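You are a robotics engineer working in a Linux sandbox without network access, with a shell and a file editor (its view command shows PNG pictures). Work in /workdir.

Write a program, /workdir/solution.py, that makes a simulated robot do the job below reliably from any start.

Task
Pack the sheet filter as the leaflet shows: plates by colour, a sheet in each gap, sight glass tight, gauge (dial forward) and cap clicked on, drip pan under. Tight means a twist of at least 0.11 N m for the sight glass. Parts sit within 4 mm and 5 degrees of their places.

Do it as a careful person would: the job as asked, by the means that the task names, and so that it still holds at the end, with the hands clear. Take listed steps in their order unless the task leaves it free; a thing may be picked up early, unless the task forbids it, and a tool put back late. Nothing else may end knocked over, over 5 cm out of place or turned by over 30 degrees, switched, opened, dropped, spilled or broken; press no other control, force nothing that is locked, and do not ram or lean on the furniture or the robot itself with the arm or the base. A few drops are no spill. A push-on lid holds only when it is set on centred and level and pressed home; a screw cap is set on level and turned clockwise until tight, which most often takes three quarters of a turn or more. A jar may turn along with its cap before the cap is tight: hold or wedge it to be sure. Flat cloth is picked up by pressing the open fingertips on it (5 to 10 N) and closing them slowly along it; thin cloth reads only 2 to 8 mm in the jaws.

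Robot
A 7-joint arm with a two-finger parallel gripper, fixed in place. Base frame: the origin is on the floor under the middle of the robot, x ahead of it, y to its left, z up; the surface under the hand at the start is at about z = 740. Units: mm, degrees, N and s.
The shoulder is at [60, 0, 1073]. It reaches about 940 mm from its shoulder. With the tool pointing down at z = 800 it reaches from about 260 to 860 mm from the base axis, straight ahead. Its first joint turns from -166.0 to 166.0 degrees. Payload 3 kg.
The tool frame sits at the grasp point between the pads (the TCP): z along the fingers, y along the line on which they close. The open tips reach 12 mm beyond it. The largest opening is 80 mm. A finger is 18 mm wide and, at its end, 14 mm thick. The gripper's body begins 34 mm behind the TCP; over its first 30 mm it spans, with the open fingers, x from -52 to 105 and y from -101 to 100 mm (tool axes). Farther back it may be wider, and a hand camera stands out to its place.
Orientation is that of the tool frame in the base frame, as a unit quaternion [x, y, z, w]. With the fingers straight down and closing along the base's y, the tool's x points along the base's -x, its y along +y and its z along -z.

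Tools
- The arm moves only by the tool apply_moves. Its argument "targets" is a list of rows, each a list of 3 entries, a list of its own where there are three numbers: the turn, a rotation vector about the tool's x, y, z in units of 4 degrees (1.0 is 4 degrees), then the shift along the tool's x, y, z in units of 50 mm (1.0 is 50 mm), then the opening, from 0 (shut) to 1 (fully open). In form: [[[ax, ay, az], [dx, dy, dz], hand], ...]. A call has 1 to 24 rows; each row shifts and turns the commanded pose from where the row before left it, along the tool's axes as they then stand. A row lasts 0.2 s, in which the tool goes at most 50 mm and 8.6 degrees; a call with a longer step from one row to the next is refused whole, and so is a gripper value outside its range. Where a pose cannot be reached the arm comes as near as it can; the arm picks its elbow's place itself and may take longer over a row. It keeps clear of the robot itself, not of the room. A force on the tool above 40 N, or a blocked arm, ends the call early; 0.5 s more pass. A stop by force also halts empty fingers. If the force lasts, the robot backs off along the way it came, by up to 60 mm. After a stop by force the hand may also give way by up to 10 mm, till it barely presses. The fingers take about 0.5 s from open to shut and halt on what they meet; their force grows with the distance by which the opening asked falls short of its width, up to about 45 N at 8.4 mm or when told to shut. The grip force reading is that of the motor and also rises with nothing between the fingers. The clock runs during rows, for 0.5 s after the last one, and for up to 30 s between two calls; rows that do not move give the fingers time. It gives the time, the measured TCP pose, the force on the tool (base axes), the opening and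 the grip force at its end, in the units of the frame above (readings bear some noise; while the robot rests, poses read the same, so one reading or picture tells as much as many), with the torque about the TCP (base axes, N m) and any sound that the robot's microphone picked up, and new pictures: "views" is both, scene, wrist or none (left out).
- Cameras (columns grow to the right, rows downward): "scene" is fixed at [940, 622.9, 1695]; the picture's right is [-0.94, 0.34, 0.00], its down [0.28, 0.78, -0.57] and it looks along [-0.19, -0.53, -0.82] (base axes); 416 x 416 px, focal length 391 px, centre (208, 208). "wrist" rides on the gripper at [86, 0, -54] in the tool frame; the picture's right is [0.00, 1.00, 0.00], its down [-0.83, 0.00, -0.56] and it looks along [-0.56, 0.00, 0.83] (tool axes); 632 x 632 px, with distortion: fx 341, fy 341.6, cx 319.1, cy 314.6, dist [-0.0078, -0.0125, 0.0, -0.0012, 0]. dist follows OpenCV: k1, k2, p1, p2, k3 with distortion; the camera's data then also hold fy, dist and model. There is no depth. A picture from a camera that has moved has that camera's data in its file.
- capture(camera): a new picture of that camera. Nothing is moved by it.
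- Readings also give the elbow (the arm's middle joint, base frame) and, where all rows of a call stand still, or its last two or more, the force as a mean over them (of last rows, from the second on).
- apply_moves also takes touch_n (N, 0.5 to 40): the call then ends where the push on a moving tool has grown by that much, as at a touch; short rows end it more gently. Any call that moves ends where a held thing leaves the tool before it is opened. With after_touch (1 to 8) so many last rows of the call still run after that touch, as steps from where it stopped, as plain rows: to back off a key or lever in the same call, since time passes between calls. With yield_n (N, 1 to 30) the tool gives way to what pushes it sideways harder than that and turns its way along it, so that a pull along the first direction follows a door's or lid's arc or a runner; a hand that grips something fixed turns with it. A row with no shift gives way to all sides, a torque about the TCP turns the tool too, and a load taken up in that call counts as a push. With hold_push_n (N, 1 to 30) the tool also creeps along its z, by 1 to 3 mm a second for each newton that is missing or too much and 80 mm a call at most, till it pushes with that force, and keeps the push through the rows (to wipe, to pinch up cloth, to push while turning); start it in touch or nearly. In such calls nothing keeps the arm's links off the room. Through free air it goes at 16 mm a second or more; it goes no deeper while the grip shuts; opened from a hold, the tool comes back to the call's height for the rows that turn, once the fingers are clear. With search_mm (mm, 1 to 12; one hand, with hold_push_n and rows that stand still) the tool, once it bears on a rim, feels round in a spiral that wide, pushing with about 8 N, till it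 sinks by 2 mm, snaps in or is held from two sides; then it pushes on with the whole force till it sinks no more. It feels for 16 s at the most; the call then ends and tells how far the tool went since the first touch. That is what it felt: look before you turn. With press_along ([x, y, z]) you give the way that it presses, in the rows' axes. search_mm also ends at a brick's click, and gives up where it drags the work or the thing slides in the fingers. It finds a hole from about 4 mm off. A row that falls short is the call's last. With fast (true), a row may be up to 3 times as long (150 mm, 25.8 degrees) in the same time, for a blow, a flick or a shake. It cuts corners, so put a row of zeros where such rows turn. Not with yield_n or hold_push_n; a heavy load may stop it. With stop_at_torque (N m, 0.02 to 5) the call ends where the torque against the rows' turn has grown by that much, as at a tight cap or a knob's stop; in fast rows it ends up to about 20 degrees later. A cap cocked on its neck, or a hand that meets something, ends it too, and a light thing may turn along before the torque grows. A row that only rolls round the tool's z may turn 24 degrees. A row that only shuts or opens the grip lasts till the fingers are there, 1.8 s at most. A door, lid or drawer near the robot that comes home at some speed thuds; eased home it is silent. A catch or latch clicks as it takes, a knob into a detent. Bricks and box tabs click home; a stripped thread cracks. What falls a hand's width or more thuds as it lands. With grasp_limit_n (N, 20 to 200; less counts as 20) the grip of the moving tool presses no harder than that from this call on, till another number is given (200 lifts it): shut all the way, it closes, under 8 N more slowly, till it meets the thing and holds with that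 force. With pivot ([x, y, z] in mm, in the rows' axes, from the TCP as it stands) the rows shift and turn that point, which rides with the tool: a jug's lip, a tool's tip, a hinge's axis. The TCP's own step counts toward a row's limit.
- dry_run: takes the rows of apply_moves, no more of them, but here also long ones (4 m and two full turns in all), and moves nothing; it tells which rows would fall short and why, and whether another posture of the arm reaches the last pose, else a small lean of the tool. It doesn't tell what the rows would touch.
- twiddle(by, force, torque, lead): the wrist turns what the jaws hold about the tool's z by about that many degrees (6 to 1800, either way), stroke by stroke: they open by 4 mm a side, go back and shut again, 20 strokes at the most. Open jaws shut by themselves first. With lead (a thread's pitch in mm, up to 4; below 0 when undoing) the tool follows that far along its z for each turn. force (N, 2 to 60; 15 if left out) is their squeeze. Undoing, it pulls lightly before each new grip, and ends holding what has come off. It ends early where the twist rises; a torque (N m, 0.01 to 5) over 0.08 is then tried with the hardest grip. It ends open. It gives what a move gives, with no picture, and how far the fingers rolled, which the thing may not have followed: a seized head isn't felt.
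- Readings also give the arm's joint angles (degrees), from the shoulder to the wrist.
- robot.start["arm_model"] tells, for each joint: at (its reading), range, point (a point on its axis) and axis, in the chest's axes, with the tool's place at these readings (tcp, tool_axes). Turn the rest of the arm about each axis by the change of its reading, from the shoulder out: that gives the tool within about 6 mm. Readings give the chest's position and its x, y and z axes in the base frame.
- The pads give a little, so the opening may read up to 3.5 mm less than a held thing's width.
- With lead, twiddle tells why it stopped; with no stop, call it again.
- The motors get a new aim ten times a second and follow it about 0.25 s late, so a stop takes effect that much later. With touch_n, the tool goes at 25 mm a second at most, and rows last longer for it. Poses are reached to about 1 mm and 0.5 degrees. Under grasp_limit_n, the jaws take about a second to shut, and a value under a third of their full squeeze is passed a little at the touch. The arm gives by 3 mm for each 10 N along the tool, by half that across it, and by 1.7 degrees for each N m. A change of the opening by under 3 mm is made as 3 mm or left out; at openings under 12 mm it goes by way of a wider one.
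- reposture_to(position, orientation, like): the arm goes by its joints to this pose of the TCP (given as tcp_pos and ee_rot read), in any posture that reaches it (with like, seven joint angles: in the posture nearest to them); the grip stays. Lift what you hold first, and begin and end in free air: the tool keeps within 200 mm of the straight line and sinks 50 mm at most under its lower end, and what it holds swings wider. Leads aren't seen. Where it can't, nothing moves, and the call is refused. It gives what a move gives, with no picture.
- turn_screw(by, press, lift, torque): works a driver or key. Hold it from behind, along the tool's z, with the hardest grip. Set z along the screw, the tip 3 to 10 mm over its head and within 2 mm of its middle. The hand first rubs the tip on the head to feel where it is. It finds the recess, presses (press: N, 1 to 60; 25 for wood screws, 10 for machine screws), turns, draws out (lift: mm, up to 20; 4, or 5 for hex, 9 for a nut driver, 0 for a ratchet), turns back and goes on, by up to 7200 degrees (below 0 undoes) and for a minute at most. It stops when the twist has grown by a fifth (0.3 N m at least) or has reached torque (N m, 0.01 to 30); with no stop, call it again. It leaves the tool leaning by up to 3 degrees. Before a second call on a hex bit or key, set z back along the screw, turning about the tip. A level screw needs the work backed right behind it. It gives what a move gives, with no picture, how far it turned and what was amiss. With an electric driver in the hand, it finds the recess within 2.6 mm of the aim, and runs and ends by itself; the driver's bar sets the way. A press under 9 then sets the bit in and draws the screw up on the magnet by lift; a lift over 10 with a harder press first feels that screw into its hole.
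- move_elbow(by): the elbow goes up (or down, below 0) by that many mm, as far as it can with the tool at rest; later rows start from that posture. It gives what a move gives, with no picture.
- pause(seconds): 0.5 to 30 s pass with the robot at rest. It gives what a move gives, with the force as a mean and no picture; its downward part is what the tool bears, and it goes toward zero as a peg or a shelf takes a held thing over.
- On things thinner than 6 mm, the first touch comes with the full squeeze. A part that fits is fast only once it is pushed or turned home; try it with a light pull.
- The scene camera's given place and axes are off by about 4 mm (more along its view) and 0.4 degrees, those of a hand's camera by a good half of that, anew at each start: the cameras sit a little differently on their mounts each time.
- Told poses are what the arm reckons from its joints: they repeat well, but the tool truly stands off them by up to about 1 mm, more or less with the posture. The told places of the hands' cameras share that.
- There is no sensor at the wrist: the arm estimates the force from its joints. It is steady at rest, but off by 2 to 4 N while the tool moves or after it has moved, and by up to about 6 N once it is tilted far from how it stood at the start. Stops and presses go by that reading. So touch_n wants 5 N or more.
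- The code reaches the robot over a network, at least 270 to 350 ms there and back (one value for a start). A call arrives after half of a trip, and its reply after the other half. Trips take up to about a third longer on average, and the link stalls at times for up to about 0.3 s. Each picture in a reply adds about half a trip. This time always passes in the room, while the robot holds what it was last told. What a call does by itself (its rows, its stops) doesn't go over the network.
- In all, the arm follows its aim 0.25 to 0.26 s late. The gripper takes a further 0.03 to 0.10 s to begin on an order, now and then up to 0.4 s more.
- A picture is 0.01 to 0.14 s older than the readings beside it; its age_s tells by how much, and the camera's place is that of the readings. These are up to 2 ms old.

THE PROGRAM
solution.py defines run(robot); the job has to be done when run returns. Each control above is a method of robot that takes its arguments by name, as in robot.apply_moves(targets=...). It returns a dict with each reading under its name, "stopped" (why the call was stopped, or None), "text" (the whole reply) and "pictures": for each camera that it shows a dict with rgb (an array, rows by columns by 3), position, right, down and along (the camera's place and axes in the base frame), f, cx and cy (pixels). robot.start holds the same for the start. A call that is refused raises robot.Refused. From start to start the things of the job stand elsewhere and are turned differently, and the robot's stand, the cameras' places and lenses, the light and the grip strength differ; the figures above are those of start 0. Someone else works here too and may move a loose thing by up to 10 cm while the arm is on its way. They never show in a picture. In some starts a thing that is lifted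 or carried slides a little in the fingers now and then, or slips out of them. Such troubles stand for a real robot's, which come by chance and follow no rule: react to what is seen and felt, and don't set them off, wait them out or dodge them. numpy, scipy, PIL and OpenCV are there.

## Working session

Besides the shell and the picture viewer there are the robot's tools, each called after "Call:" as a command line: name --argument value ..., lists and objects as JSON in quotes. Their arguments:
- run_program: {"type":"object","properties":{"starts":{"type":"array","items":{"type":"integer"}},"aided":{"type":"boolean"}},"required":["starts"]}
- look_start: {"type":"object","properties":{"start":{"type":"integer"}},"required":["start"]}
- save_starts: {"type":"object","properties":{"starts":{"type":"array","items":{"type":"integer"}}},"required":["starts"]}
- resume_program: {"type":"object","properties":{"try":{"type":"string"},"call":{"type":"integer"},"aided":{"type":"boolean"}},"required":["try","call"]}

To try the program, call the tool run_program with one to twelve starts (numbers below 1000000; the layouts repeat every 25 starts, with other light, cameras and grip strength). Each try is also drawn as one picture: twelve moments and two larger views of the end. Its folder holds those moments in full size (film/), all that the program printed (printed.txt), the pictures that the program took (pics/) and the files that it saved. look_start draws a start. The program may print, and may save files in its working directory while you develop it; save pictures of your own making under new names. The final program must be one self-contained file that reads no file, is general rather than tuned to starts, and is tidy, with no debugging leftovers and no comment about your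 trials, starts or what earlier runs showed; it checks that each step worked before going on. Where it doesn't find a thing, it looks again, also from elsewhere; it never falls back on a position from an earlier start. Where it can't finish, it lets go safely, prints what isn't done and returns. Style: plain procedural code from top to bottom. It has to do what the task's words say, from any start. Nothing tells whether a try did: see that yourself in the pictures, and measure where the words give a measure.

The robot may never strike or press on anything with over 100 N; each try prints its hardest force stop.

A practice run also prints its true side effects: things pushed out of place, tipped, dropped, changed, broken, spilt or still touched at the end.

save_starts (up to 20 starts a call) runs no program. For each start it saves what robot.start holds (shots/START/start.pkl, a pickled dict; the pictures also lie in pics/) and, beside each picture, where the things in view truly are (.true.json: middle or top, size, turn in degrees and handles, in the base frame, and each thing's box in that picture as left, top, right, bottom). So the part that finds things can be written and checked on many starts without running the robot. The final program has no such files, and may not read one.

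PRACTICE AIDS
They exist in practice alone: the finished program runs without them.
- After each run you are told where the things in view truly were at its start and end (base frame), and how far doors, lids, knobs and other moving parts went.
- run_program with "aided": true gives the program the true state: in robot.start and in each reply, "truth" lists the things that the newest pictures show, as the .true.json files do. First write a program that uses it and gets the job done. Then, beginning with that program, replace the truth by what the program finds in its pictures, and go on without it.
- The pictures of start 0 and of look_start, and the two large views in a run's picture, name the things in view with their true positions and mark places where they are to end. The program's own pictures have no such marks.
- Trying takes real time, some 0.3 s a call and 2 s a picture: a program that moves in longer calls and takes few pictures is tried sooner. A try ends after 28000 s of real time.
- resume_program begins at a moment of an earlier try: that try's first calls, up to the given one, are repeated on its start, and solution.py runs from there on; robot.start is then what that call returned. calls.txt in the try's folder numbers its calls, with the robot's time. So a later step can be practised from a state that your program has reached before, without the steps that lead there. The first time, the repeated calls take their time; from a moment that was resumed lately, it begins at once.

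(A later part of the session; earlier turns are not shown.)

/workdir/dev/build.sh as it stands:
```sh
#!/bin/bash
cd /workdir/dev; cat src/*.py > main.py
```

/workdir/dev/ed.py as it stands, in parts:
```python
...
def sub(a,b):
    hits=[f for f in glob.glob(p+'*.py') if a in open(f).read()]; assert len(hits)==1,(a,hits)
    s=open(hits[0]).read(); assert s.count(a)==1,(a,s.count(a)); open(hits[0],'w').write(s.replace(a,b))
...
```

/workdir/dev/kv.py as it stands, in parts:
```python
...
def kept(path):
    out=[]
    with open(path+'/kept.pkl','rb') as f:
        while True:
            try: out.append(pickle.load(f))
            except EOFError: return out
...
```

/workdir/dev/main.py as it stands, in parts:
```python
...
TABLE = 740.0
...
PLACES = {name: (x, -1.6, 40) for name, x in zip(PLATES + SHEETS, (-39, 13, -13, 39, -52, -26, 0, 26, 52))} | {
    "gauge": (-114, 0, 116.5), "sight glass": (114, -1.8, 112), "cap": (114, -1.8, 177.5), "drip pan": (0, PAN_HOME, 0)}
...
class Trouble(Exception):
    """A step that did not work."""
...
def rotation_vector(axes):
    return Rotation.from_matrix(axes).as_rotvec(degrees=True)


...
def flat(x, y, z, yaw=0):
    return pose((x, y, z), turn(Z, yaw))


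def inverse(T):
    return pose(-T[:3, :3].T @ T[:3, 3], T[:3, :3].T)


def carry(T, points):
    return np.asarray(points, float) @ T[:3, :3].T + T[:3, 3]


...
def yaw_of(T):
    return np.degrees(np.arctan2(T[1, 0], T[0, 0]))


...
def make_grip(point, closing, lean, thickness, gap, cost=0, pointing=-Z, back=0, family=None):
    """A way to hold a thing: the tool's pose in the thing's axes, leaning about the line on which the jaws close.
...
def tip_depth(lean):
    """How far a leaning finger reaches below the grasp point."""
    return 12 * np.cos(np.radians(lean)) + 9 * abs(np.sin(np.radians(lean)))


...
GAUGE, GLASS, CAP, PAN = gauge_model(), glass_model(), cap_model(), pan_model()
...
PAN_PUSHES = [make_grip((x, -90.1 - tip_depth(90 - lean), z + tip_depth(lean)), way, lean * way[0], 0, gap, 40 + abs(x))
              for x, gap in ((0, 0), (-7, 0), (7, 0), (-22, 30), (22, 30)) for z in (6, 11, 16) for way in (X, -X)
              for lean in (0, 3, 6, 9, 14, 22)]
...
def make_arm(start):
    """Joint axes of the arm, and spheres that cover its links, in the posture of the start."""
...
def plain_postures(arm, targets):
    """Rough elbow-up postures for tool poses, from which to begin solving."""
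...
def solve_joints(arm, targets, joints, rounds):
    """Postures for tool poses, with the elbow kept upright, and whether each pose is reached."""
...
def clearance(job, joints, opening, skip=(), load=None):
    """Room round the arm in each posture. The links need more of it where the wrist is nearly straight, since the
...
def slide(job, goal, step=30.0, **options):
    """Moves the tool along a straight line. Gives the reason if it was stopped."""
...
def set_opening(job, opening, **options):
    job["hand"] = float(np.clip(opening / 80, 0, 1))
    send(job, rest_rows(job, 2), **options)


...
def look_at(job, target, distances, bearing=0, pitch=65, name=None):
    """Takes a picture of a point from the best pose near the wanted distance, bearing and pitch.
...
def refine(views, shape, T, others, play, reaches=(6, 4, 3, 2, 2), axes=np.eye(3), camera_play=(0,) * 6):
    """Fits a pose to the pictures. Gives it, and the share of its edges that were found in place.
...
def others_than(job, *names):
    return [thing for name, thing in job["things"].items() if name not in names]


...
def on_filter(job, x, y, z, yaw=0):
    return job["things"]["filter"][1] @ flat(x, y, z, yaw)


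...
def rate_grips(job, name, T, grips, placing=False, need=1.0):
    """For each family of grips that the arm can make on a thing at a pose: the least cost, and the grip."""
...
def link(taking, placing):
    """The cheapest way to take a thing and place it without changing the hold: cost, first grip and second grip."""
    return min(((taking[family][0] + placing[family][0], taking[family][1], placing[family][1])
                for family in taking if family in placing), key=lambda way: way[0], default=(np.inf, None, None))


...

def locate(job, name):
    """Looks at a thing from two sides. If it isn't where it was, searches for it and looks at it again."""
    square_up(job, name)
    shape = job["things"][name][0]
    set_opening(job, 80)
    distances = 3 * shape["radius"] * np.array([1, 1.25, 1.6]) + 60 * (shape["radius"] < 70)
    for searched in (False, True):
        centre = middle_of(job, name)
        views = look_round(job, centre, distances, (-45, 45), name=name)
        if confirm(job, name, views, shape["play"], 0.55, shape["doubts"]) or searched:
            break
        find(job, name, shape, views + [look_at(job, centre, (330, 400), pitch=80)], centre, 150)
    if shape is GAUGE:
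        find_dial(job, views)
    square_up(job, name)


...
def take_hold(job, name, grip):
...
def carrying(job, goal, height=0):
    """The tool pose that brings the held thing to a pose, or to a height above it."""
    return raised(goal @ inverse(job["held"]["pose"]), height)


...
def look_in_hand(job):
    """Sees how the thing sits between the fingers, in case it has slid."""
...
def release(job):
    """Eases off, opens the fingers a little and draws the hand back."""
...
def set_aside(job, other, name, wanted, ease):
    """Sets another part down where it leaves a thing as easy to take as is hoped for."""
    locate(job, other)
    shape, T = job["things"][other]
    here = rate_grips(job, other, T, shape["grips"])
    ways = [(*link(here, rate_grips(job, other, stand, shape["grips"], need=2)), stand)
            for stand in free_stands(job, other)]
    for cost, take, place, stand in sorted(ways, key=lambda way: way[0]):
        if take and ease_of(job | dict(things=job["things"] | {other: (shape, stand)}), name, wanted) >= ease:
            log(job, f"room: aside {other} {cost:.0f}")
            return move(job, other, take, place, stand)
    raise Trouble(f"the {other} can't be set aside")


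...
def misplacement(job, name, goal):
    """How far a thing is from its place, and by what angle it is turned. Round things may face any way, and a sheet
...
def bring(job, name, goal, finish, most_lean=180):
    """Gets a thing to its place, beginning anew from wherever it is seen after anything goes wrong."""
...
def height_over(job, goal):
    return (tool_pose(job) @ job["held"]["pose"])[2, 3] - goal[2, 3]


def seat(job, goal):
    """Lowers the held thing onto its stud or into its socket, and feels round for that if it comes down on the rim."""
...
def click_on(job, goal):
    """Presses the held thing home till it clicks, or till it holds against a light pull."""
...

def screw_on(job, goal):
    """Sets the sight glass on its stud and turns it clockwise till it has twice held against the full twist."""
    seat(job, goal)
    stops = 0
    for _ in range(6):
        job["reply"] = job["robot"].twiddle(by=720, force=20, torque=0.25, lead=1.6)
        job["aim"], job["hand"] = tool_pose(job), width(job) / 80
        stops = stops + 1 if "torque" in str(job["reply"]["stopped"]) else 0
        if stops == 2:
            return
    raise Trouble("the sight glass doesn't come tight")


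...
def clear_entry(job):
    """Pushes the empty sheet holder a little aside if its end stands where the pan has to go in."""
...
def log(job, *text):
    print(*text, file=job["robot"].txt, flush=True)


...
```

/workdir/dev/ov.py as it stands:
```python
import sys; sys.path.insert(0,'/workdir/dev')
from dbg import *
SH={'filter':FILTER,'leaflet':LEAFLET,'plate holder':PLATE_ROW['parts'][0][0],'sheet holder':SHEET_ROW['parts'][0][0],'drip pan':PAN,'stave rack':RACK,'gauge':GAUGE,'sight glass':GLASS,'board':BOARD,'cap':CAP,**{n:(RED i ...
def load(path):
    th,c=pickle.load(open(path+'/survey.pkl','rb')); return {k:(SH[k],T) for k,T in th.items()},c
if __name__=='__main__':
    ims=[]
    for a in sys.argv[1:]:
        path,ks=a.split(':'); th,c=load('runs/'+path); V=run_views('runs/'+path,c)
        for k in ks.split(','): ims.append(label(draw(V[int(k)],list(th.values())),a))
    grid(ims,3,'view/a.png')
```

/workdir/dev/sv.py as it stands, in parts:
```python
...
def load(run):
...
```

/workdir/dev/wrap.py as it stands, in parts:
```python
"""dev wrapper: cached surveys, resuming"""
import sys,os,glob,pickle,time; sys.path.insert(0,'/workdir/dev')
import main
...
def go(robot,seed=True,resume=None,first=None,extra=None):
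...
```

Call:
run_program --starts '[1109,1101]'

```text
start 1109: the program ran to its end; ended at 248 s after 109 calls; force stops 0; side effects: none; picture: runs/049_start1109/film.png
truly, at the start (base frame, mm): inlet plate middle [733.0, 412.0, 813.0], turned -69.0 degrees; outlet plate middle [769.0, 319.0, 813.0], turned -69.0 degrees; inlet plate middle [751.0, 365.0, 813.0], turned -69.0 degrees; outlet plate middle [787.0, 272.0, 813.0], turned -69.0 degrees; filter sheet middle [501.0, 315.0, 810.0], turned -83.0 degrees; filter sheet middle [506.0, 277.0, 810.0], turned -83.0 degrees; filter sheet middle [510.0, 239.0, 810.0], turned -83.0 degrees; filter sheet middle [515.0, 202.0, 810.0], turned -83.0 degrees; filter sheet middle [519.0, 164.0, 810.0], turned -83.0 degrees; drip pan middle [619.0, -124.0, 755.0], turned 73.0 degrees; pressure gauge middle [594.0, -255.0, 752.0], turned -17.0 degrees; sight glass middle [713.0, -287.0, 776.0], turned -79.0 degrees; vent cap middle [736.0, -282.0, 757.0], turned -79.0 degrees
truly, at the end (base frame, mm): inlet plate middle [733.0, 412.0, 813.0], turned -69.0 degrees; outlet plate middle [769.0, 319.0, 813.0], turned -69.0 degrees; inlet plate middle [751.0, 365.0, 813.0], turned -69.0 degrees; outlet plate middle [787.0, 272.0, 813.0], turned -69.0 degrees; filter sheet middle [501.0, 315.0, 810.0], turned -83.0 degrees; filter sheet middle [506.0, 277.0, 810.0], turned -83.0 degrees; filter sheet middle [510.0, 239.0, 810.0], turned -83.0 degrees; filter sheet middle [515.0, 202.0, 810.0], turned -83.0 degrees; filter sheet middle [519.0, 164.0, 810.0], turned -83.0 degrees; drip pan middle [619.0, -124.0, 755.0], turned 73.0 degrees; pressure gauge middle [662.0, 179.0, 895.0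], turned -92.0 degrees; sight glass middle [713.0, -287.0, 776.0], turned -79.0 degrees; vent cap middle [736.0, -282.0, 757.0], turned -79.0 degrees; sheet holder middle [510.0, 239.0, 757.0], turned -83.0 degrees; plate holder middle [760.0, 342.0, 753.0], turned -69.0 degrees; leaflet middle [901.0, -95.0, 873.0], turned -91.0 degrees
before 0.7 [ 0.2 -0.5  0.4] [-0.1  0.  -2.2]
before locate [ 0.8  0.1 -0.3] [ 0.3 -1.  -2.1]
3.5609412497667057 0
[0.01, -0.05, 0.05]
22.8 [-0.04, -0.01, -0.26] [0.8, 0.7, 0.9] [0.2 0.  0.5]
after 0.68 [ 0.1 -0.4  0.4] [-0.1  0.  -2.2]
after locate [ 0.1 -0.   0.3] [ 0.3 -0.3 -2.1]
filter yaw -89.97510691182016

start 1101: the program ran to its end; ended at 262 s after 112 calls; force stops 0; side effects: none; picture: runs/049_start1101/film.png
truly, at the start (base frame, mm): inlet plate middle [545.0, -409.0, 813.0], turned 118.0 degrees; outlet plate middle [499.0, -321.0, 813.0], turned 118.0 degrees; inlet plate middle [522.0, -365.0, 813.0], turned 118.0 degrees; outlet plate middle [475.0, -277.0, 813.0], turned 118.0 degrees; filter sheet middle [784.0, -365.0, 810.0], turned 120.0 degrees; filter sheet middle [765.0, -332.0, 810.0], turned 120.0 degrees; filter sheet middle [746.0, -299.0, 810.0], turned 120.0 degrees; filter sheet middle [727.0, -266.0, 810.0], turned 120.0 degrees; filter sheet middle [709.0, -233.0, 810.0], turned 120.0 degrees; drip pan middle [745.0, 156.0, 755.0], turned 112.0 degrees; pressure gauge middle [750.0, 375.0, 751.0], turned 69.0 degrees; sight glass middle [699.0, 324.0, 787.0], turned 74.0 degrees; vent cap middle [640.0, 360.0, 757.0], turned 171.0 degrees; plate holder middle [510.0, -343.0, 753.0], turned 118.0 degrees; leaflet middle [426.0, 101.0, 873.0], turned 94.0 degrees
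truly, at the end (base frame, mm): inlet plate middle [545.0, -409.0, 813.0], turned 118.0 degrees; outlet plate middle [499.0, -321.0, 813.0], turned 118.0 degrees; inlet plate middle [522.0, -365.0, 813.0], turned 118.0 degrees; outlet plate middle [475.0, -277.0, 813.0], turned 118.0 degrees; filter sheet middle [784.0, -365.0, 810.0], turned 120.0 degrees; filter sheet middle [765.0, -332.0, 810.0], turned 120.0 degrees; filter sheet middle [746.0, -299.0, 810.0], turned 120.0 degrees; filter sheet middle [727.0, -266.0, 810.0], turned 120.0 degrees; filter sheet middle [709.0, -233.0, 810.0], turned 120.0 degrees; drip pan middle [745.0, 156.0, 755.0], turned 112.0 degrees; pressure gauge middle [638.0, -179.0, 895.0], turned 87.0 degrees; sight glass middle [699.0, 324.0, 787.0], turned 74.0 degrees; vent cap middle [640.0, 360.0, 757.0], turned 171.0 degrees; sheet holder middle [746.0, -299.0, 757.0], turned 120.0 degrees; plate holder middle [510.0, -343.0, 753.0], turned 118.0 degrees; leaflet middle [426.0, 101.0, 873.0], turned 94.0 degrees
before 0.77 [ 0.  -0.1  0.1] [-0.   0.  -2.4]
before locate [ 1.   0.1 -0.1] [ 0.2 -0.8 -2.2]
3.5611433105955026 0
[-0.15, 0.11, -0.02]
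23.0 [-0.15, 0.05, -0.32] [2.1, -0.3, 2.2] [0.1 0.2 0.4]
after 0.74 [-0.2 -0.1  0.1] [-0.  -0.  -2.4]
after locate [0.9 0.  0.3] [-0.1 -0.7 -2.4]
filter yaw 89.95396132709917
```

```bash
cd /workdir; cat dev/ed.py; cat > /tmp/e.py <<'E'
import sys; sys.path.insert(0,'/workdir/dev')
from ed import *
sub('''def screw_on(job, goal):''','''def click_gauge_on(job, goal):
    """Once it has clicked, the gauge no longer turns. Held by its rim it may sit askew, so it is first set loosely
    into its socket and taken anew by its faces."""
    name, faces = "gauge", [grip for grip in GAUGE["grips"] if grip["thickness"] < 30]
    if job["held"]["thickness"] > 30:
        seat(job, goal)
        release(job)
        locate(job, name)
        ways = rate_grips(job, name, job["things"][name][1], faces)
        if not ways or misplacement(job, name, goal)[0] > 12:
            raise Trouble("the gauge doesn't stay in its socket")
        take_hold(job, name, link(ways, ways)[1])
    if height_over(job, goal) < 10:
        look_in_hand(job)
        slide(job, carrying(job, goal, height_over(job, goal)), 1)
    click_on(job, goal)


def screw_on(job, goal):''')
sub('''        locate(job, name)
        bring(job, name, goal, click_on)
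''','''        locate(job, name)
        bring(job, name, goal, click_gauge_on)
''')
sub('''    for cost, take, place, stand in sorted(ways''','''    for _, take, place, stand in sorted(ways''')
sub('''f"room: aside {other} {cost:.0f}"''','''f"room: aside {other} {_:.0f}"''')
E
python3 /tmp/e.py; sh dev/build.sh; cat > solution.py <<'E'
import sys; sys.path.insert(0,'/workdir/dev')
from wrap import *
import wrap
import numpy as np
from main import *
def exp(job):
    job['left']=job['left'][9:]
    name='gauge'; goal=on_filter(job,*PLACES[name])
    clear_entry(job); locate(job,'sight glass'); locate(job,name); bring(job,name,goal,click_gauge_on)
    job['things'][name]=GAUGE,goal
    set_opening(job,80)
    v=look_at(job,carry(goal,52*Z),(130,160,200),pitch=90,name=name)
    T,share=refine([v],GAUGE,goal,others_than(job,name),(1,1,1,1,1,8),(10,7,4,3,2))
    L=inverse(goal)@T; print(round(share,2),L[:3,3].round(1),rotation_vector(L[:3,:3]).round(1))
    print('filter yaw',yaw_of(on_filter(job,0,0,0)))
    raise SystemExit
def run(robot):
    try: go(robot,seed=False,extra=exp)
    except SystemExit: pass
E
```

```text
p='/workdir/dev/src/'
import glob
def sub(a,b):
    hits=[f for f in glob.glob(p+'*.py') if a in open(f).read()]; assert len(hits)==1,(a,hits)
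    s=open(hits[0]).read(); assert s.count(a)==1,(a,s.count(a)); open(hits[0],'w').write(s.replace(a,b))
def func(name,new):
    """replace a whole top-level function"""
    import re
    for f in glob.glob(p+'*.py'):
        s=open(f).read(); m=re.search(r'^def '+name+r'\(.*?(?=\n\n\n|\n\n# ---|\Z)',s,re.S|re.M)
        if m: open(f,'w').write(s[:m.start()]+new.strip('\n')+('\n' if m.end()==len(s) else '')+s[m.end():]); return
    raise KeyError(name)
```

Call:
run_program --starts '[1134,1126,1089,1098]'

```text
start 1134: the program ran to its end; ended at 227 s after 86 calls; force stops 0; side effects: none; picture: runs/050_start1134/film.png
truly, at the start (base frame, mm): inlet plate middle [733.0, 412.0, 813.0], turned -69.0 degrees; outlet plate middle [769.0, 319.0, 813.0], turned -69.0 degrees; inlet plate middle [751.0, 366.0, 813.0], turned -69.0 degrees; outlet plate middle [787.0, 272.0, 813.0], turned -69.0 degrees; filter sheet middle [501.0, 315.0, 810.0], turned -83.0 degrees; filter sheet middle [506.0, 277.0, 810.0], turned -83.0 degrees; filter sheet middle [510.0, 239.0, 810.0], turned -83.0 degrees; filter sheet middle [515.0, 202.0, 810.0], turned -83.0 degrees; filter sheet middle [519.0, 164.0, 810.0], turned -83.0 degrees; drip pan middle [619.0, -124.0, 755.0], turned 73.0 degrees; pressure gauge middle [594.0, -254.0, 752.0], turned -17.0 degrees; sight glass middle [713.0, -286.0, 776.0], turned -79.0 degrees; vent cap middle [736.0, -282.0, 757.0], turned -79.0 degrees
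truly, at the end (base frame, mm): inlet plate middle [733.0, 412.0, 813.0], turned -69.0 degrees; outlet plate middle [769.0, 319.0, 813.0], turned -69.0 degrees; inlet plate middle [751.0, 366.0, 813.0], turned -69.0 degrees; outlet plate middle [787.0, 272.0, 813.0], turned -69.0 degrees; filter sheet middle [501.0, 315.0, 810.0], turned -83.0 degrees; filter sheet middle [506.0, 277.0, 810.0], turned -83.0 degrees; filter sheet middle [510.0, 239.0, 810.0], turned -83.0 degrees; filter sheet middle [515.0, 202.0, 810.0], turned -83.0 degrees; filter sheet middle [519.0, 164.0, 810.0], turned -83.0 degrees; drip pan middle [619.0, -124.0, 755.0], turned 73.0 degrees; pressure gauge middle [662.0, 179.0, 895.0], turned -90.0 degrees; sight glass middle [713.0, -286.0, 776.0], turned -79.0 degrees; vent cap middle [736.0, -282.0, 757.0], turned -79.0 degrees; plate holder middle [760.0, 342.0, 753.0], turned -69.0 degrees; sheet holder middle [510.0, 239.0, 757.0], turned -83.0 degrees; leaflet middle [901.0, -95.0, 873.0], turned -91.0 degrees
0.71 [ 0.2 -0.6  0.5] [-0.1  0.  -0.1]
filter yaw -89.94124046198388

start 1126: the program ran to its end; ended at 271 s after 113 calls; force stops 0; side effects: none; picture: runs/050_start1126/film.png
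truly, at the start (base frame, mm): inlet plate middle [545.0, -409.0, 813.0], turned 118.0 degrees; outlet plate middle [499.0, -321.0, 813.0], turned 118.0 degrees; inlet plate middle [522.0, -365.0, 813.0], turned 118.0 degrees; outlet plate middle [475.0, -277.0, 813.0], turned 118.0 degrees; filter sheet middle [784.0, -366.0, 810.0], turned 120.0 degrees; filter sheet middle [765.0, -333.0, 810.0], turned 120.0 degrees; filter sheet middle [746.0, -299.0, 810.0], turned 120.0 degrees; filter sheet middle [727.0, -266.0, 810.0], turned 120.0 degrees; filter sheet middle [709.0, -233.0, 810.0], turned 120.0 degrees; drip pan middle [745.0, 156.0, 755.0], turned 112.0 degrees; pressure gauge middle [750.0, 375.0, 751.0], turned 69.0 degrees; sight glass middle [699.0, 323.0, 787.0], turned 74.0 degrees; vent cap middle [640.0, 360.0, 757.0], turned 171.0 degrees; leaflet middle [426.0, 101.0, 873.0], turned 94.0 degrees; plate holder middle [510.0, -343.0, 753.0], turned 118.0 degrees
truly, at the end (base frame, mm): inlet plate middle [545.0, -409.0, 813.0], turned 118.0 degrees; outlet plate middle [499.0, -321.0, 813.0], turned 118.0 degrees; inlet plate middle [522.0, -365.0, 813.0], turned 118.0 degrees; outlet plate middle [475.0, -277.0, 813.0], turned 118.0 degrees; filter sheet middle [784.0, -366.0, 810.0], turned 120.0 degrees; filter sheet middle [765.0, -333.0, 810.0], turned 120.0 degrees; filter sheet middle [746.0, -299.0, 810.0], turned 120.0 degrees; filter sheet middle [727.0, -266.0, 810.0], turned 120.0 degrees; filter sheet middle [709.0, -233.0, 810.0], turned 120.0 degrees; drip pan middle [745.0, 156.0, 755.0], turned 112.0 degrees; pressure gauge middle [638.0, -179.0, 895.0], turned 90.0 degrees; sight glass middle [699.0, 323.0, 787.0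], turned 74.0 degrees; vent cap middle [640.0, 360.0, 757.0], turned 171.0 degrees; sheet holder middle [746.0, -299.0, 757.0], turned 120.0 degrees; plate holder middle [510.0, -343.0, 753.0], turned 118.0 degrees; leaflet middle [426.0, 101.0, 873.0], turned 94.0 degrees
0.93 [ 0.  -0.1  0.4] [ 0.  -0.   0.1]
filter yaw 89.90137699507792

start 1089: the program ran to its end; ended at 460 s after 172 calls; force stops 0; side effects: none; picture: runs/050_start1089/film.png
truly, at the start (base frame, mm): inlet plate middle [223.0, -420.0, 813.0], turned 30.0 degrees; outlet plate middle [309.0, -370.0, 813.0], turned 30.0 degrees; inlet plate middle [266.0, -395.0, 813.0], turned 30.0 degrees; outlet plate middle [353.0, -345.0, 813.0], turned 30.0 degrees; filter sheet middle [430.0, -619.0, 810.0], turned 46.0 degrees; filter sheet middle [456.0, -592.0, 810.0], turned 46.0 degrees; filter sheet middle [483.0, -564.0, 810.0], turned 46.0 degrees; filter sheet middle [509.0, -537.0, 810.0], turned 46.0 degrees; filter sheet middle [535.0, -509.0, 810.0], turned 46.0 degrees; drip pan middle [756.0, -258.0, 755.0], turned 10.0 degrees; pressure gauge middle [946.0, -122.0, 759.0], turned -128.0 degrees; sight glass middle [890.0, -96.0, 787.0], turned 44.0 degrees; vent cap middle [845.0, -32.0, 757.0], turned 74.0 degrees; plate holder middle [288.0, -383.0, 753.0], turned 30.0 degrees; sheet holder middle [483.0, -564.0, 757.0], turned 46.0 degrees
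truly, at the end (base frame, mm): inlet plate middle [223.0, -420.0, 813.0], turned 30.0 degrees; outlet plate middle [309.0, -370.0, 813.0], turned 30.0 degrees; inlet plate middle [266.0, -395.0, 813.0], turned 30.0 degrees; outlet plate middle [353.0, -345.0, 813.0], turned 30.0 degrees; filter sheet middle [430.0, -619.0, 810.0], turned 46.0 degrees; filter sheet middle [456.0, -592.0, 810.0], turned 46.0 degrees; filter sheet middle [483.0, -564.0, 810.0], turned 46.0 degrees; filter sheet middle [509.0, -537.0, 810.0], turned 46.0 degrees; filter sheet middle [535.0, -509.0, 810.0], turned 46.0 degrees; drip pan middle [756.0, -258.0, 755.0], turned 10.0 degrees; pressure gauge middle [466.0, -365.0, 895.0], turned 45.0 degrees; sight glass middle [677.0, -444.0, 779.0], turned 3.0 degrees; vent cap middle [845.0, -32.0, 757.0], turned 74.0 degrees; sheet holder middle [483.0, -564.0, 757.0], turned 46.0 degrees; plate holder middle [288.0, -383.0, 753.0], turned 30.0 degrees
0.88 [-0.1 -0.3  0.2] [ 0.1 -0.   0. ]
filter yaw 44.937566400097325

start 1098: the program ran to its end; ended at 380 s after 152 calls; force stops 0; side effects: none; picture: runs/050_start1098/film.png
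truly, at the start (base frame, mm): inlet plate middle [848.0, 201.0, 813.0], turned -102.0 degrees; outlet plate middle [827.0, 103.0, 813.0], turned -102.0 degrees; inlet plate middle [838.0, 152.0, 813.0], turned -102.0 degrees; outlet plate middle [816.0, 55.0, 813.0], turned -102.0 degrees; filter sheet middle [559.0, 152.0, 810.0], turned -72.0 degrees; filter sheet middle [571.0, 116.0, 810.0], turned -72.0 degrees; filter sheet middle [583.0, 80.0, 810.0], turned -72.0 degrees; filter sheet middle [595.0, 44.0, 810.0], turned -72.0 degrees; filter sheet middle [607.0, 8.0, 810.0], turned -72.0 degrees; drip pan middle [545.0, -319.0, 755.0], turned -75.0 degrees; pressure gauge middle [544.0, -449.0, 756.0], turned 83.0 degrees; sight glass middle [615.0, -481.0, 787.0], turned -81.0 degrees; vent cap middle [684.0, -469.0, 757.0], turned -81.0 degrees
truly, at the end (base frame, mm): inlet plate middle [848.0, 201.0, 813.0], turned -102.0 degrees; outlet plate middle [827.0, 103.0, 813.0], turned -102.0 degrees; inlet plate middle [838.0, 152.0, 813.0], turned -102.0 degrees; outlet plate middle [816.0, 55.0, 813.0], turned -102.0 degrees; filter sheet middle [559.0, 152.0, 810.0], turned -72.0 degrees; filter sheet middle [571.0, 116.0, 810.0], turned -72.0 degrees; filter sheet middle [583.0, 80.0, 810.0], turned -72.0 degrees; filter sheet middle [595.0, 44.0, 810.0], turned -72.0 degrees; filter sheet middle [607.0, 8.0, 810.0], turned -72.0 degrees; drip pan middle [545.0, -319.0, 755.0], turned -75.0 degrees; pressure gauge middle [662.0, -21.0, 895.0], turned -90.0 degrees; sight glass middle [615.0, -481.0, 787.0], turned -81.0 degrees; vent cap middle [684.0, -469.0, 757.0], turned -81.0 degrees; sheet holder middle [583.0, 80.0, 757.0], turned -72.0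 degrees; plate holder middle [832.0, 128.0, 753.0], turned -102.0 degrees; leaflet middle [891.0, -386.0, 873.0], turned -89.0 degrees
0.78 [-0.  -0.2  0.2] [ 0.1 -0.   0.4]
filter yaw -89.91552015806323
```

```bash
cd /workdir; grep -n "stroke\|drip pan\|TROUBLE" runs/047_start1061/log.txt | tail -22 | cut -c1-170; for r in runs/047_start* runs/046_start*; do echo $r $(grep -c "^stroke" $r/log.txt) $(grep "confirm. drip pan" $r/log.txt | tail -1 | cut -c18-120); done
```

```text
739:stroke -81 to -61 grip [-12. -86.  41.] lean 8 o6.0
740:room: drag ['drip pan'] [-0. 20.  0.] lean 8
753:confirm1 drip pan moved [1.1 0. ] colour 0.56 0.85 [ -0.3 -61.7   0.3] yaw -0.2 tilt 0.3
754:stroke -62 to -44 grip [-12. -92.  41.] lean 4 o6.0
755:room: drag ['drip pan'] [ 0. 18.  0.] lean 4
768:confirm1 drip pan moved [0.5 0.1] colour 0.56 0.86 [ -0.3 -44.8   0.4] yaw -0.1 tilt 0.3
769:stroke -45 to -37 grip [-12. -92.  40.] lean 0 o6.0
770:room: drag ['drip pan'] [0. 8. 0.] lean 0
783:confirm1 drip pan moved [1.2 0.1] colour 0.47 0.85 [ -0.3 -37.9   0.4] yaw -0.2 tilt 0.3
784:stroke -38 to -26 grip [ -7. -99.  18.] lean 0.0 o0
789:confirm1 drip pan moved [0.5 0. ] colour 0.66 0.80 [ -0.5 -37.4   0.4] yaw -0.2 tilt 0.3
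797:confirm1 drip pan moved [1.4 0.2] colour 0.54 0.71 [ -0.3 -25.4   0. ] yaw -0.3 tilt 0.3
798:stroke -25 to -23 grip [ -7. -99.  18.] lean 0.0 o0
802:confirm1 drip pan moved [0.3 0. ] colour 0.48 0.65 [ -0.1 -25.6   0. ] yaw -0.3 tilt 0.3
810:confirm1 drip pan moved [1.3 0.3] colour 0.52 0.66 [ -0.4 -23.2   0.4] yaw -0.5 tilt 0.1
811:TROUBLE there is no room to move the drip pan on
820:confirm2 drip pan moved [0.8 0.5] colour 0.42 0.80 [  0.4 -23.5   0. ] yaw 0.0 tilt 0.0
821:stroke -24 to -22 grip [ -7. -99.  18.] lean 0.0 o0
826:confirm1 drip pan moved [1.1 0.4] colour 0.49 0.71 [ -0.  -22.5   0. ] yaw -0.4 tilt 0.0
838:confirm1 drip pan moved [1.2 0.2] colour 0.45 0.64 [ -0.7 -23.2   2.1] yaw -0.3 tilt 0.7
839:TROUBLE there is no room to move the drip pan on
848:confirm2 drip pan moved [1.5 0.3] colour 0.41 0.80 [  0.4 -22.3   0. ] yaw 0.0 tilt 0.0
runs/047_start1061 14 moved [1.5 0.3] colour 0.41 0.80 [ 0.4 -22.3 0. ] yaw 0.0 tilt 0.0
runs/047_start1064 3 moved [1.4 0.1] colour 0.64 0.65 [ 0.6 -21.9 0.4] yaw -0.3 tilt 0.1
runs/047_start1068 2 moved [1.4 1. ] colour 0.66 0.63 [ -1.5 -19.9 -0. ] yaw 1.2 tilt 0.3
runs/047_start1069 7 moved [0.7 0.3] colour 0.63 0.64 [ 0.5 -21.1 -0.1] yaw -0.0 tilt 0.3
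runs/047_start1070 3 moved [0.8 0.3] colour 0.51 0.67 [ -0.4 -21. 0.3] yaw 0.4 tilt 0.3
runs/047_start1071 3 moved [0.9 0.1] colour 0.54 0.61 [ 0.3 -19.4 0.1] yaw 0.2 tilt 0.4
runs/047_start1072 11 moved [1.4 0.2] colour 0.52 0.65 [ -0.6 -19.2 -1. ] yaw 0.4 tilt 0.2
runs/047_start1073 1 moved [0.8 0.4] colour 0.43 0.65 [ -0.2 -21.4 0.1] yaw -0.6 tilt 0.1
runs/047_start1077 3 moved [1.8 0.5] colour 0.59 0.68 [ -0.6 -18.8 0.4] yaw 0.6 tilt 0.2
runs/047_start1084 3 moved [0.5 0.3] colour 0.56 0.71 [ 0.3 -20.3 -0.2] yaw -0.5 tilt 0.2
runs/046_start1034 2 moved [0.2 0.4] colour 0.57 0.72 [ -0.7 -23.5 -0.3] yaw 0.5 tilt 0.1
runs/046_start1050 6 moved [0.4 0.3] colour 0.57 0.55 [ -0.2 -20.7 -0.6] yaw 0.3 tilt 0.2
runs/046_start1051 3 moved [1. 0.4] colour 0.55 0.65 [ -0.4 -19.7 -0.1] yaw 0.2 tilt 0.3
runs/046_start1052 2 moved [1.2 0.2] colour 0.55 0.73 [ -0.1 -22.2 -0.3] yaw 0.0 tilt 0.1
runs/046_start1053 2 moved [1.4 0.1] colour 0.38 0.63 [ -0.6 -21.4 0.1] yaw 0.2 tilt 0.2
runs/046_start1054 3 moved [0.7 0.1] colour 0.62 0.65 [ 0.1 -20.2 -0.4] yaw -0.1 tilt 0.1
runs/046_start1055 3 moved [1.5 0.3] colour 0.67 0.65 [ -0.2 -18.5 -0.4] yaw 0.3 tilt 0.1
runs/046_start1056 3 moved [4.6 0.3] colour 0.42 0.76 [ -0.4 -19. 0. ] yaw 0.2 tilt 0.0
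runs/046_start1057 3 moved [1.4 0.2] colour 0.57 0.70 [ -0.3 -21.3 0.6] yaw 0.1 tilt 0.2
runs/046_start1058 3 moved [2.3 0.1] colour 0.61 0.63 [ 0.1 -18. -0. ] yaw -0.0 tilt 0.2
runs/046_start1059 2 moved [0.7 0.1] colour 0.63 0.70 [ -0.2 -22.8 -0.1] yaw 0.3 tilt 0.2
runs/046_start1060 1 moved [0.5 0.1] colour 0.48 0.72 [ 0.2 -98.1 0.1] yaw 0.0 tilt 0.1
```

```bash
cd /workdir; python3 - <<'E'
import json
d=json.load(open('/workdir/shots/0/pics/000_scene.true.json'))
print(d.keys())
for t in d['things']: print(t['name'],t.get('centre'),t.get('size'),t.get('yaw'),{k:v for k,v in t.items() if k not in('name','centre','size','yaw','tilt','foot_top_z','box')})
E
ls start0/pics; ls view | head -50
```

```text
dict_keys(['time_s', 'things'])
inlet plate [532.0, -252.0, 813.0] [20.0, 152.0, 126.0] 98.0 {}
outlet plate [518.0, -153.0, 813.0] [20.0, 152.0, 126.0] 98.0 {}
inlet plate [525.0, -203.0, 813.0] [20.0, 152.0, 126.0] 98.0 {}
outlet plate [510.0, -104.0, 813.0] [20.0, 152.0, 126.0] 98.0 {}
filter sheet [809.0, -257.0, 810.0] [4.0, 120.0, 120.0] 77.0 {}
filter sheet [818.0, -220.0, 810.0] [4.0, 120.0, 120.0] 77.0 {}
filter sheet [826.0, -183.0, 810.0] [4.0, 120.0, 120.0] 77.0 {}
filter sheet [834.0, -146.0, 810.0] [4.0, 120.0, 120.0] 77.0 {}
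filter sheet [842.0, -109.0, 810.0] [4.0, 120.0, 120.0] 77.0 {}
drip pan [791.0, 313.0, 755.0] [104.0, 186.0, 30.0] 76.0 {}
pressure gauge [838.0, 453.0, 790.0] [50.0, 22.0, 77.0] 76.0 {}
sight glass [775.0, 454.0, 763.0] [32.0, 32.0, 78.0] 151.0 {}
vent cap [695.0, 489.0, 757.0] [22.0, 22.0, 19.0] 76.0 {}
leaflet [450.0, 321.0, 873.0] [420.0, 193.0, 265.0] 92.0 {}
oak stave [652.0, 581.0, 800.0] [28.0, 10.0, 100.0] 90.0 {}
000_scene.json
000_scene.png
000_wrist.json
000_wrist.png
a.png
b.png
m_scene0.png
m_scene1.png
m_scene2.png
m_wrist0.png
m_wrist1.png
m_wrist2.png
t.png
u.png
```

View /workdir/start0/pics/000_wrist.png

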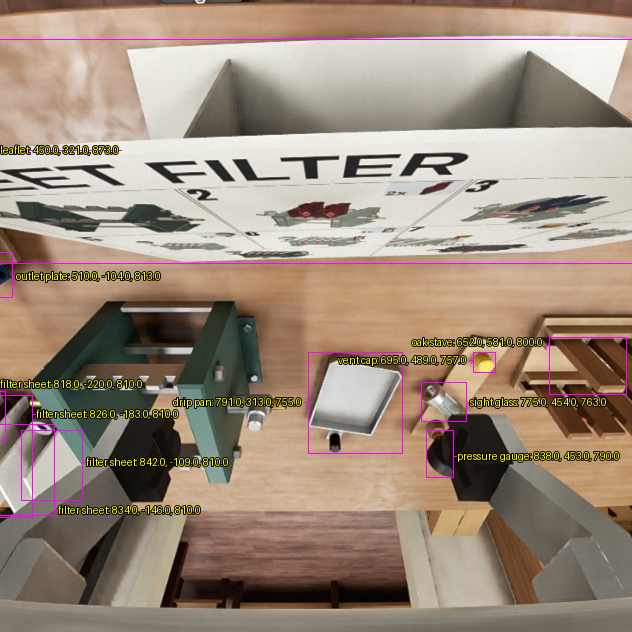

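View /workdir/runs/047_start1061/film.png

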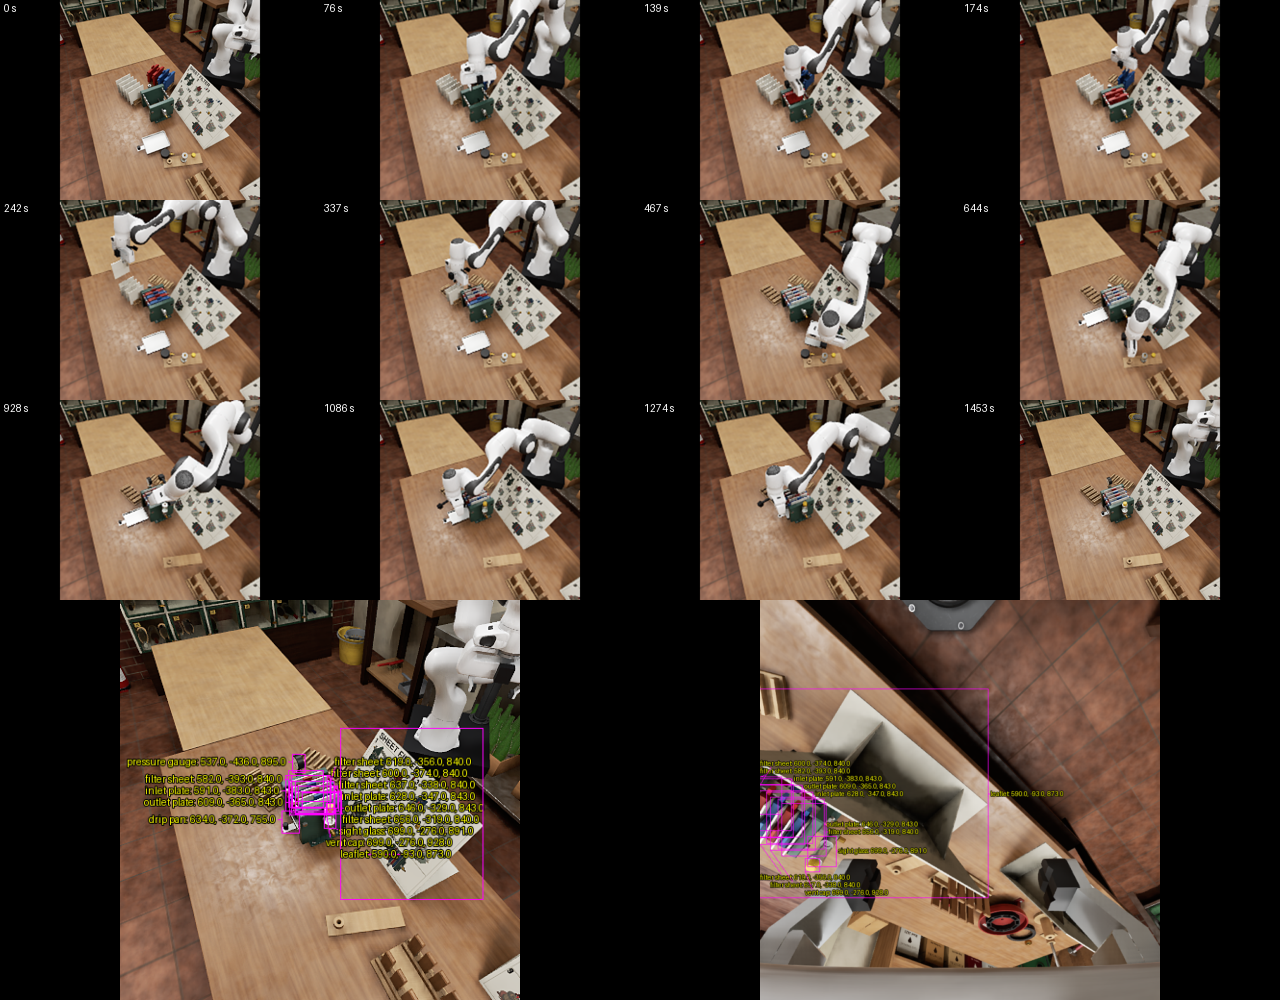

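```bash
cd /workdir; cat /tmp/f7.py | head -30; cat dev/src/c_arm.py | sed -n 55,133p
```

```text
import sys; sys.path.insert(0,'/workdir/dev')
import resource,time
from main import *
import ov,kv,pickle,main
rss=lambda:resource.getrusage(0).ru_maxrss//1024
main.log=lambda job,*t:print(*t)
for run,i in (('046_start1034',-1),('046_start1052',-1),('046_start1060',-3)):
  path='/workdir/runs/'+run
  K=kv.kept(path); start=pickle.load(open(path+'/log.pkl','rb'))[2]; k=K[i]
  th=dict(k[4]); th[k[2]]=k[3][0]
  job=dict(arm=make_arm(start),things={k:(ov.SH[k],T) for k,T in th.items()},homes={},floor=TABLE,held=None,hindered=[],left=['drip pan'])
  t=time.process_time(); y=(inverse(th['filter'])@th['drip pan'])[1,3]
  g,e=plan_stroke(job,y); print(run,y,e,g['lean'],g['opening'],g['pose'][:3,3].round(),time.process_time()-t,rss())
    roll = bearing + 180 - np.degrees(np.arctan2(level[:, 1], level[:, 0]))
    middle = arm["limits"][6].mean()
    joints = np.tile([0.0, 15, 0, 100, 0, 65, 0], (len(targets), 1))
    joints[:, 0], joints[:, 6] = bearing, (roll - middle + 180) % 360 - 180 + middle
    return joints


def solve_joints(arm, targets, joints, rounds):
    """Postures for tool poses, with the elbow kept upright, and whether each pose is reached."""
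    low, high = arm["limits"].T + [[7], [-7]]
    low[3] = 36
    for k in range(rounds + 1):
        links = link_poses(arm, joints)
        tool = links[:, 6] @ arm["tool"]
        shift = targets[:, :3, 3] - tool[:, :3, 3]
        twist = np.cross(tool[:, :3, :3], targets[:, :3, :3], axis=1).sum(2) / 2
        if k == rounds:
            aligned = np.abs(tool - targets)[:, :3, :3].max((1, 2)) < 0.01
            return joints, aligned & (np.linalg.norm(shift, axis=1) < 1)
        axis = (links[..., :3, :3] @ arm["axis"][..., None])[..., 0]
        point = (links[..., :3, :3] @ arm["point"][..., None])[..., 0] + links[..., :3, 3]
        rates = np.concatenate([np.cross(axis, tool[:, None, :3, 3] - point) / 300, axis], 2)
        pull = np.zeros_like(joints)
        pull[:, 2] = -np.radians(joints[:, 2]) * (0.5 if k < rounds - 8 else 0)
        missing = np.hstack([shift / 300, twist])[..., None] - rates.mT @ pull[..., None]
        step = pull + (rates @ np.linalg.solve(rates.mT @ rates + 3e-4 * np.eye(6), missing))[..., 0]
        step *= np.minimum(1, 0.4 / (np.abs(step).max(1, keepdims=True) + 1e-9))
        joints = np.clip(joints + np.degrees(step), low, high)


def distance_to(things, points):
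    """For each point, a lower bound of its distance from the things (exact enough up to 120 mm)."""
    nearest = np.full(len(points), 120.0)
    for shape, T in things:
        local = carry(inverse(T), points)
        near = np.flatnonzero(np.linalg.norm(local - shape["middle"], axis=1) < shape["radius"] + 120)
        local = local[near]
        for (_, corners), faces in zip(shape["solids"], shape["faces"]):
            outside = np.maximum(np.maximum(corners.min(0) - local, local - corners.max(0)), 0)
            rough = np.linalg.norm(outside, axis=1)
            close = np.flatnonzero(rough < nearest[near])
            exact = (local[close] @ faces[:, :3].T + faces[:, 3]).max(1)
            nearest[near[close]] = np.minimum(nearest[near[close]],
                                              np.where(rough[close] > 0, np.maximum(rough[close], exact), exact))
    return nearest


def clearance(job, joints, opening, skip=(), load=None):
    """Room round the arm in each posture. The links need more of it where the wrist is nearly straight, since the
    arm may then turn them as it likes."""
    arm, hand = job["arm"], hand_spheres(opening)
    hand[:, 3] += np.where(hand[:, 3] > 6, 2, 0)
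    if load is not None:
        hand = np.vstack([hand, np.c_[load, np.zeros(len(load))]])
    links = link_poses(arm, joints)
    tool, own = links[:, 6] @ arm["tool"], links[:, arm["link"]]
    centres = np.concatenate([(own[..., :3, :3] @ arm["centre"][..., None])[..., 0] + own[..., :3, 3],
                              hand[:, :3] @ tool[:, :3, :3].mT + tool[:, None, :3, 3]], 1)
    things = [thing for name, thing in job["things"].items() if name not in skip]
    room = np.minimum(distance_to(things, centres.reshape(-1, 3)).reshape(centres.shape[:2]),
                      centres[..., 2] - job["floor"])
    doubt = 2 * np.maximum(0, 14 - np.abs(joints[:, 5:6]))
    return (room - np.c_[arm["radius"] + doubt, np.tile(hand[:, 3], (len(joints), 1))]).min(1)


def rate_paths(job, paths, opening, skip=(), need=1.0, load=None):
    """The cost of following each list of tool poses up to each of its poses; infinite where it can't be done."""
    arm, paths = job["arm"], np.asarray(paths)
    cost, alive, joints = np.full(paths.shape[:2], np.inf), np.arange(len(paths)), plain_postures(arm, paths[:, 0])
    for k in range(paths.shape[1]):
        joints, reached = solve_joints(arm, paths[alive, k], joints, 14 if k else 30)
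        alive, joints = alive[reached], joints[reached]
        room = clearance(job, joints, opening, skip, load) - need
        alive, joints, room = alive[room > 0], joints[room > 0], room[room > 0]
        to_limit = np.minimum(joints - arm["limits"][:, 0], arm["limits"][:, 1] - joints).min(1)
        strain = (np.maximum(0, 25 - to_limit) * 2 + np.maximum(0, 60 - joints[:, 3]) * 1.5
                  + np.maximum(0, 20 - np.abs(joints[:, 5])) * 3 + np.abs(joints[:, 4]) * 0.1)
        cost[alive, k] = strain + 40 / (1 + room / 3)
    return np.maximum.accumulate(cost, 1)
```

```bash
cd /workdir; cat > /tmp/f8.py <<'E'
import sys; sys.path.insert(0,'/workdir/dev')
import resource,time,glob
from main import *
import ov,kv,pickle,main
main.log=lambda job,*t:None
old=list(PAN_PUSHES)
def mk(yaws,gaps):
    return [g|dict(pose=flat(0,-81.3,0,np.sign(x)*-yaw)@flat(0,81.3,0)@g['pose']) for x,gap in gaps for yaw in yaws for z in (6,11,16) for way in (X,-X) for lean in (0,3,6)
     for g in [make_grip((x, -90.1 - tip_depth(90 - lean), z + tip_depth(lean)), way, lean * way[0], 0, gap, 40 + abs(x))]]
new=mk((6,12,18),((-22,30),(22,30),(-37,60),(37,60)))
print(new[0]['pose'][:3,3],new[-1]['pose'][:3,3])
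for path in sorted(glob.glob('/workdir/runs/04[67]_start*')):
  if '1060' in path: continue
  K=kv.kept(path); start=pickle.load(open(path+'/log.pkl','rb'))[2]; k=K[-1]
  th=dict(k[4]); 
  job=dict(arm=make_arm(start),things={k:(ov.SH[k],T) for k,T in th.items()},homes={},floor=TABLE,held=None,hindered=[],left=['drip pan'])
  out=[]
  for grips in (old,new):
    best=-99,None
    for op in {g['opening'] for g in grips}:
      G=[g for g in grips if g['opening']==op]
      tools=on_filter(job,0,-19,0)@np.array([g['pose'] for g in G])
      j,ok=solve_joints(job['arm'],tools,plain_postures(job['arm'],tools),30)
      r=np.where(ok,clearance(job,j,op,('drip pan',)),-99); i=r.argmax()
      if r[i]>best[0]: best=round(r[i],1),op,G[i]['lean'],G[i]['pose'][:3,3].round(),round(yaw_of(G[i]['pose']))
    out.append(best)
  print(path[-4:],int(path[-4:])%25,*out)
E
python3 /tmp/f8.py | sed 's/np.float64//g; s/array//g'
```

```text
[ -20.01887505 -101.30211593   18.        ] [  29.31621119 -110.80849461   28.87501891]
1034 9 ((16.6), 30, (22.0), ([  22., -103.,   30.]), -90) ((2.7), 30, (6.0), ([  18., -104.,   19.]), -102)
1050 0 ((5.1), 30, (9.0), ([  22., -101.,   19.]), -90) ((2.7), 30, (6.0), ([  18., -104.,   19.]), -102)
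1051 1 ((16.6), 30, (22.0), ([ -22., -103.,   30.]), -90) ((2.7), 30, (6.0), ([ -18., -104.,   19.]), -78)
1052 2 ((16.6), 30, (22.0), ([  22., -103.,   30.]), -90) ((2.7), 30, (6.0), ([  18., -104.,   19.]), -102)
1053 3 ((16.6), 30, (22.0), ([  22., -103.,   30.]), -90) ((2.7), 30, (6.0), ([  18., -104.,   19.]), -102)
1054 4 ((16.6), 30, (22.0), ([  22., -103.,   30.]), -90) ((2.7), 30, (6.0), ([ -18., -104.,   24.]), -78)
1055 5 ((16.6), 30, (22.0), ([  22., -103.,   30.]), -90) ((2.7), 30, (6.0), ([  18., -104.,   19.]), -102)
1056 6 ((16.6), 30, (22.0), ([  22., -103.,   30.]), -90) ((2.7), 30, (6.0), ([  18., -104.,   19.]), -102)
1057 7 ((16.6), 30, (22.0), ([  22., -103.,   30.]), -90) ((2.7), 30, (6.0), ([  18., -104.,   19.]), -102)
1058 8 ((16.6), 30, (22.0), ([  22., -103.,   30.]), -90) ((2.7), 30, (6.0), ([  18., -104.,   19.]), -102)
1059 9 ((16.6), 30, (22.0), ([ -22., -103.,   30.]), -90) ((2.7), 30, (6.0), ([ -18., -104.,   19.]), -78)
1061 11 ((1.3), 30, (6.0), ([ -22., -100.,   19.]), -90) ((1.6), 30, (6.0), ([ -20., -103.,   29.]), -84)
1064 14 ((16.6), 30, (22.0), ([  22., -103.,   30.]), -90) ((2.7), 30, (6.0), ([  18., -104.,   19.]), -102)
1068 18 ((16.6), 30, (22.0), ([  22., -103.,   30.]), -90) ((2.7), 30, (6.0), ([ -18., -104.,   19.]), -78)
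1069 19 ((5.1), 30, (9.0), ([  22., -101.,   19.]), -90) ((2.7), 30, (6.0), ([ -18., -104.,   19.]), -78)
1070 20 ((16.6), 30, (22.0), ([ -22., -103.,   30.]), -90) ((2.7), 30, (6.0), ([ -18., -104.,   19.]), -78)
1071 21 ((16.6), 30, (22.0), ([ -22., -103.,   30.]), -90) ((2.7), 30, (6.0), ([ -18., -104.,   19.]), -78)
1072 22 ((1.3), 30, (6.0), ([  22., -100.,   19.]), -90) ((2.7), 30, (6.0), ([  18., -104.,   19.]), -102)
1073 23 ((16.6), 30, (22.0), ([ -22., -103.,   30.]), -90) ((2.7), 30, (6.0), ([ -18., -104.,   19.]), -78)
1077 2 ((16.6), 30, (22.0), ([  22., -103.,   30.]), -90) ((2.7), 30, (6.0), ([  18., -104.,   19.]), -102)
1084 9 ((16.6), 30, (22.0), ([  22., -103.,   30.]), -90) ((2.7), 30, (6.0), ([  18., -104.,   19.]), -102)
```

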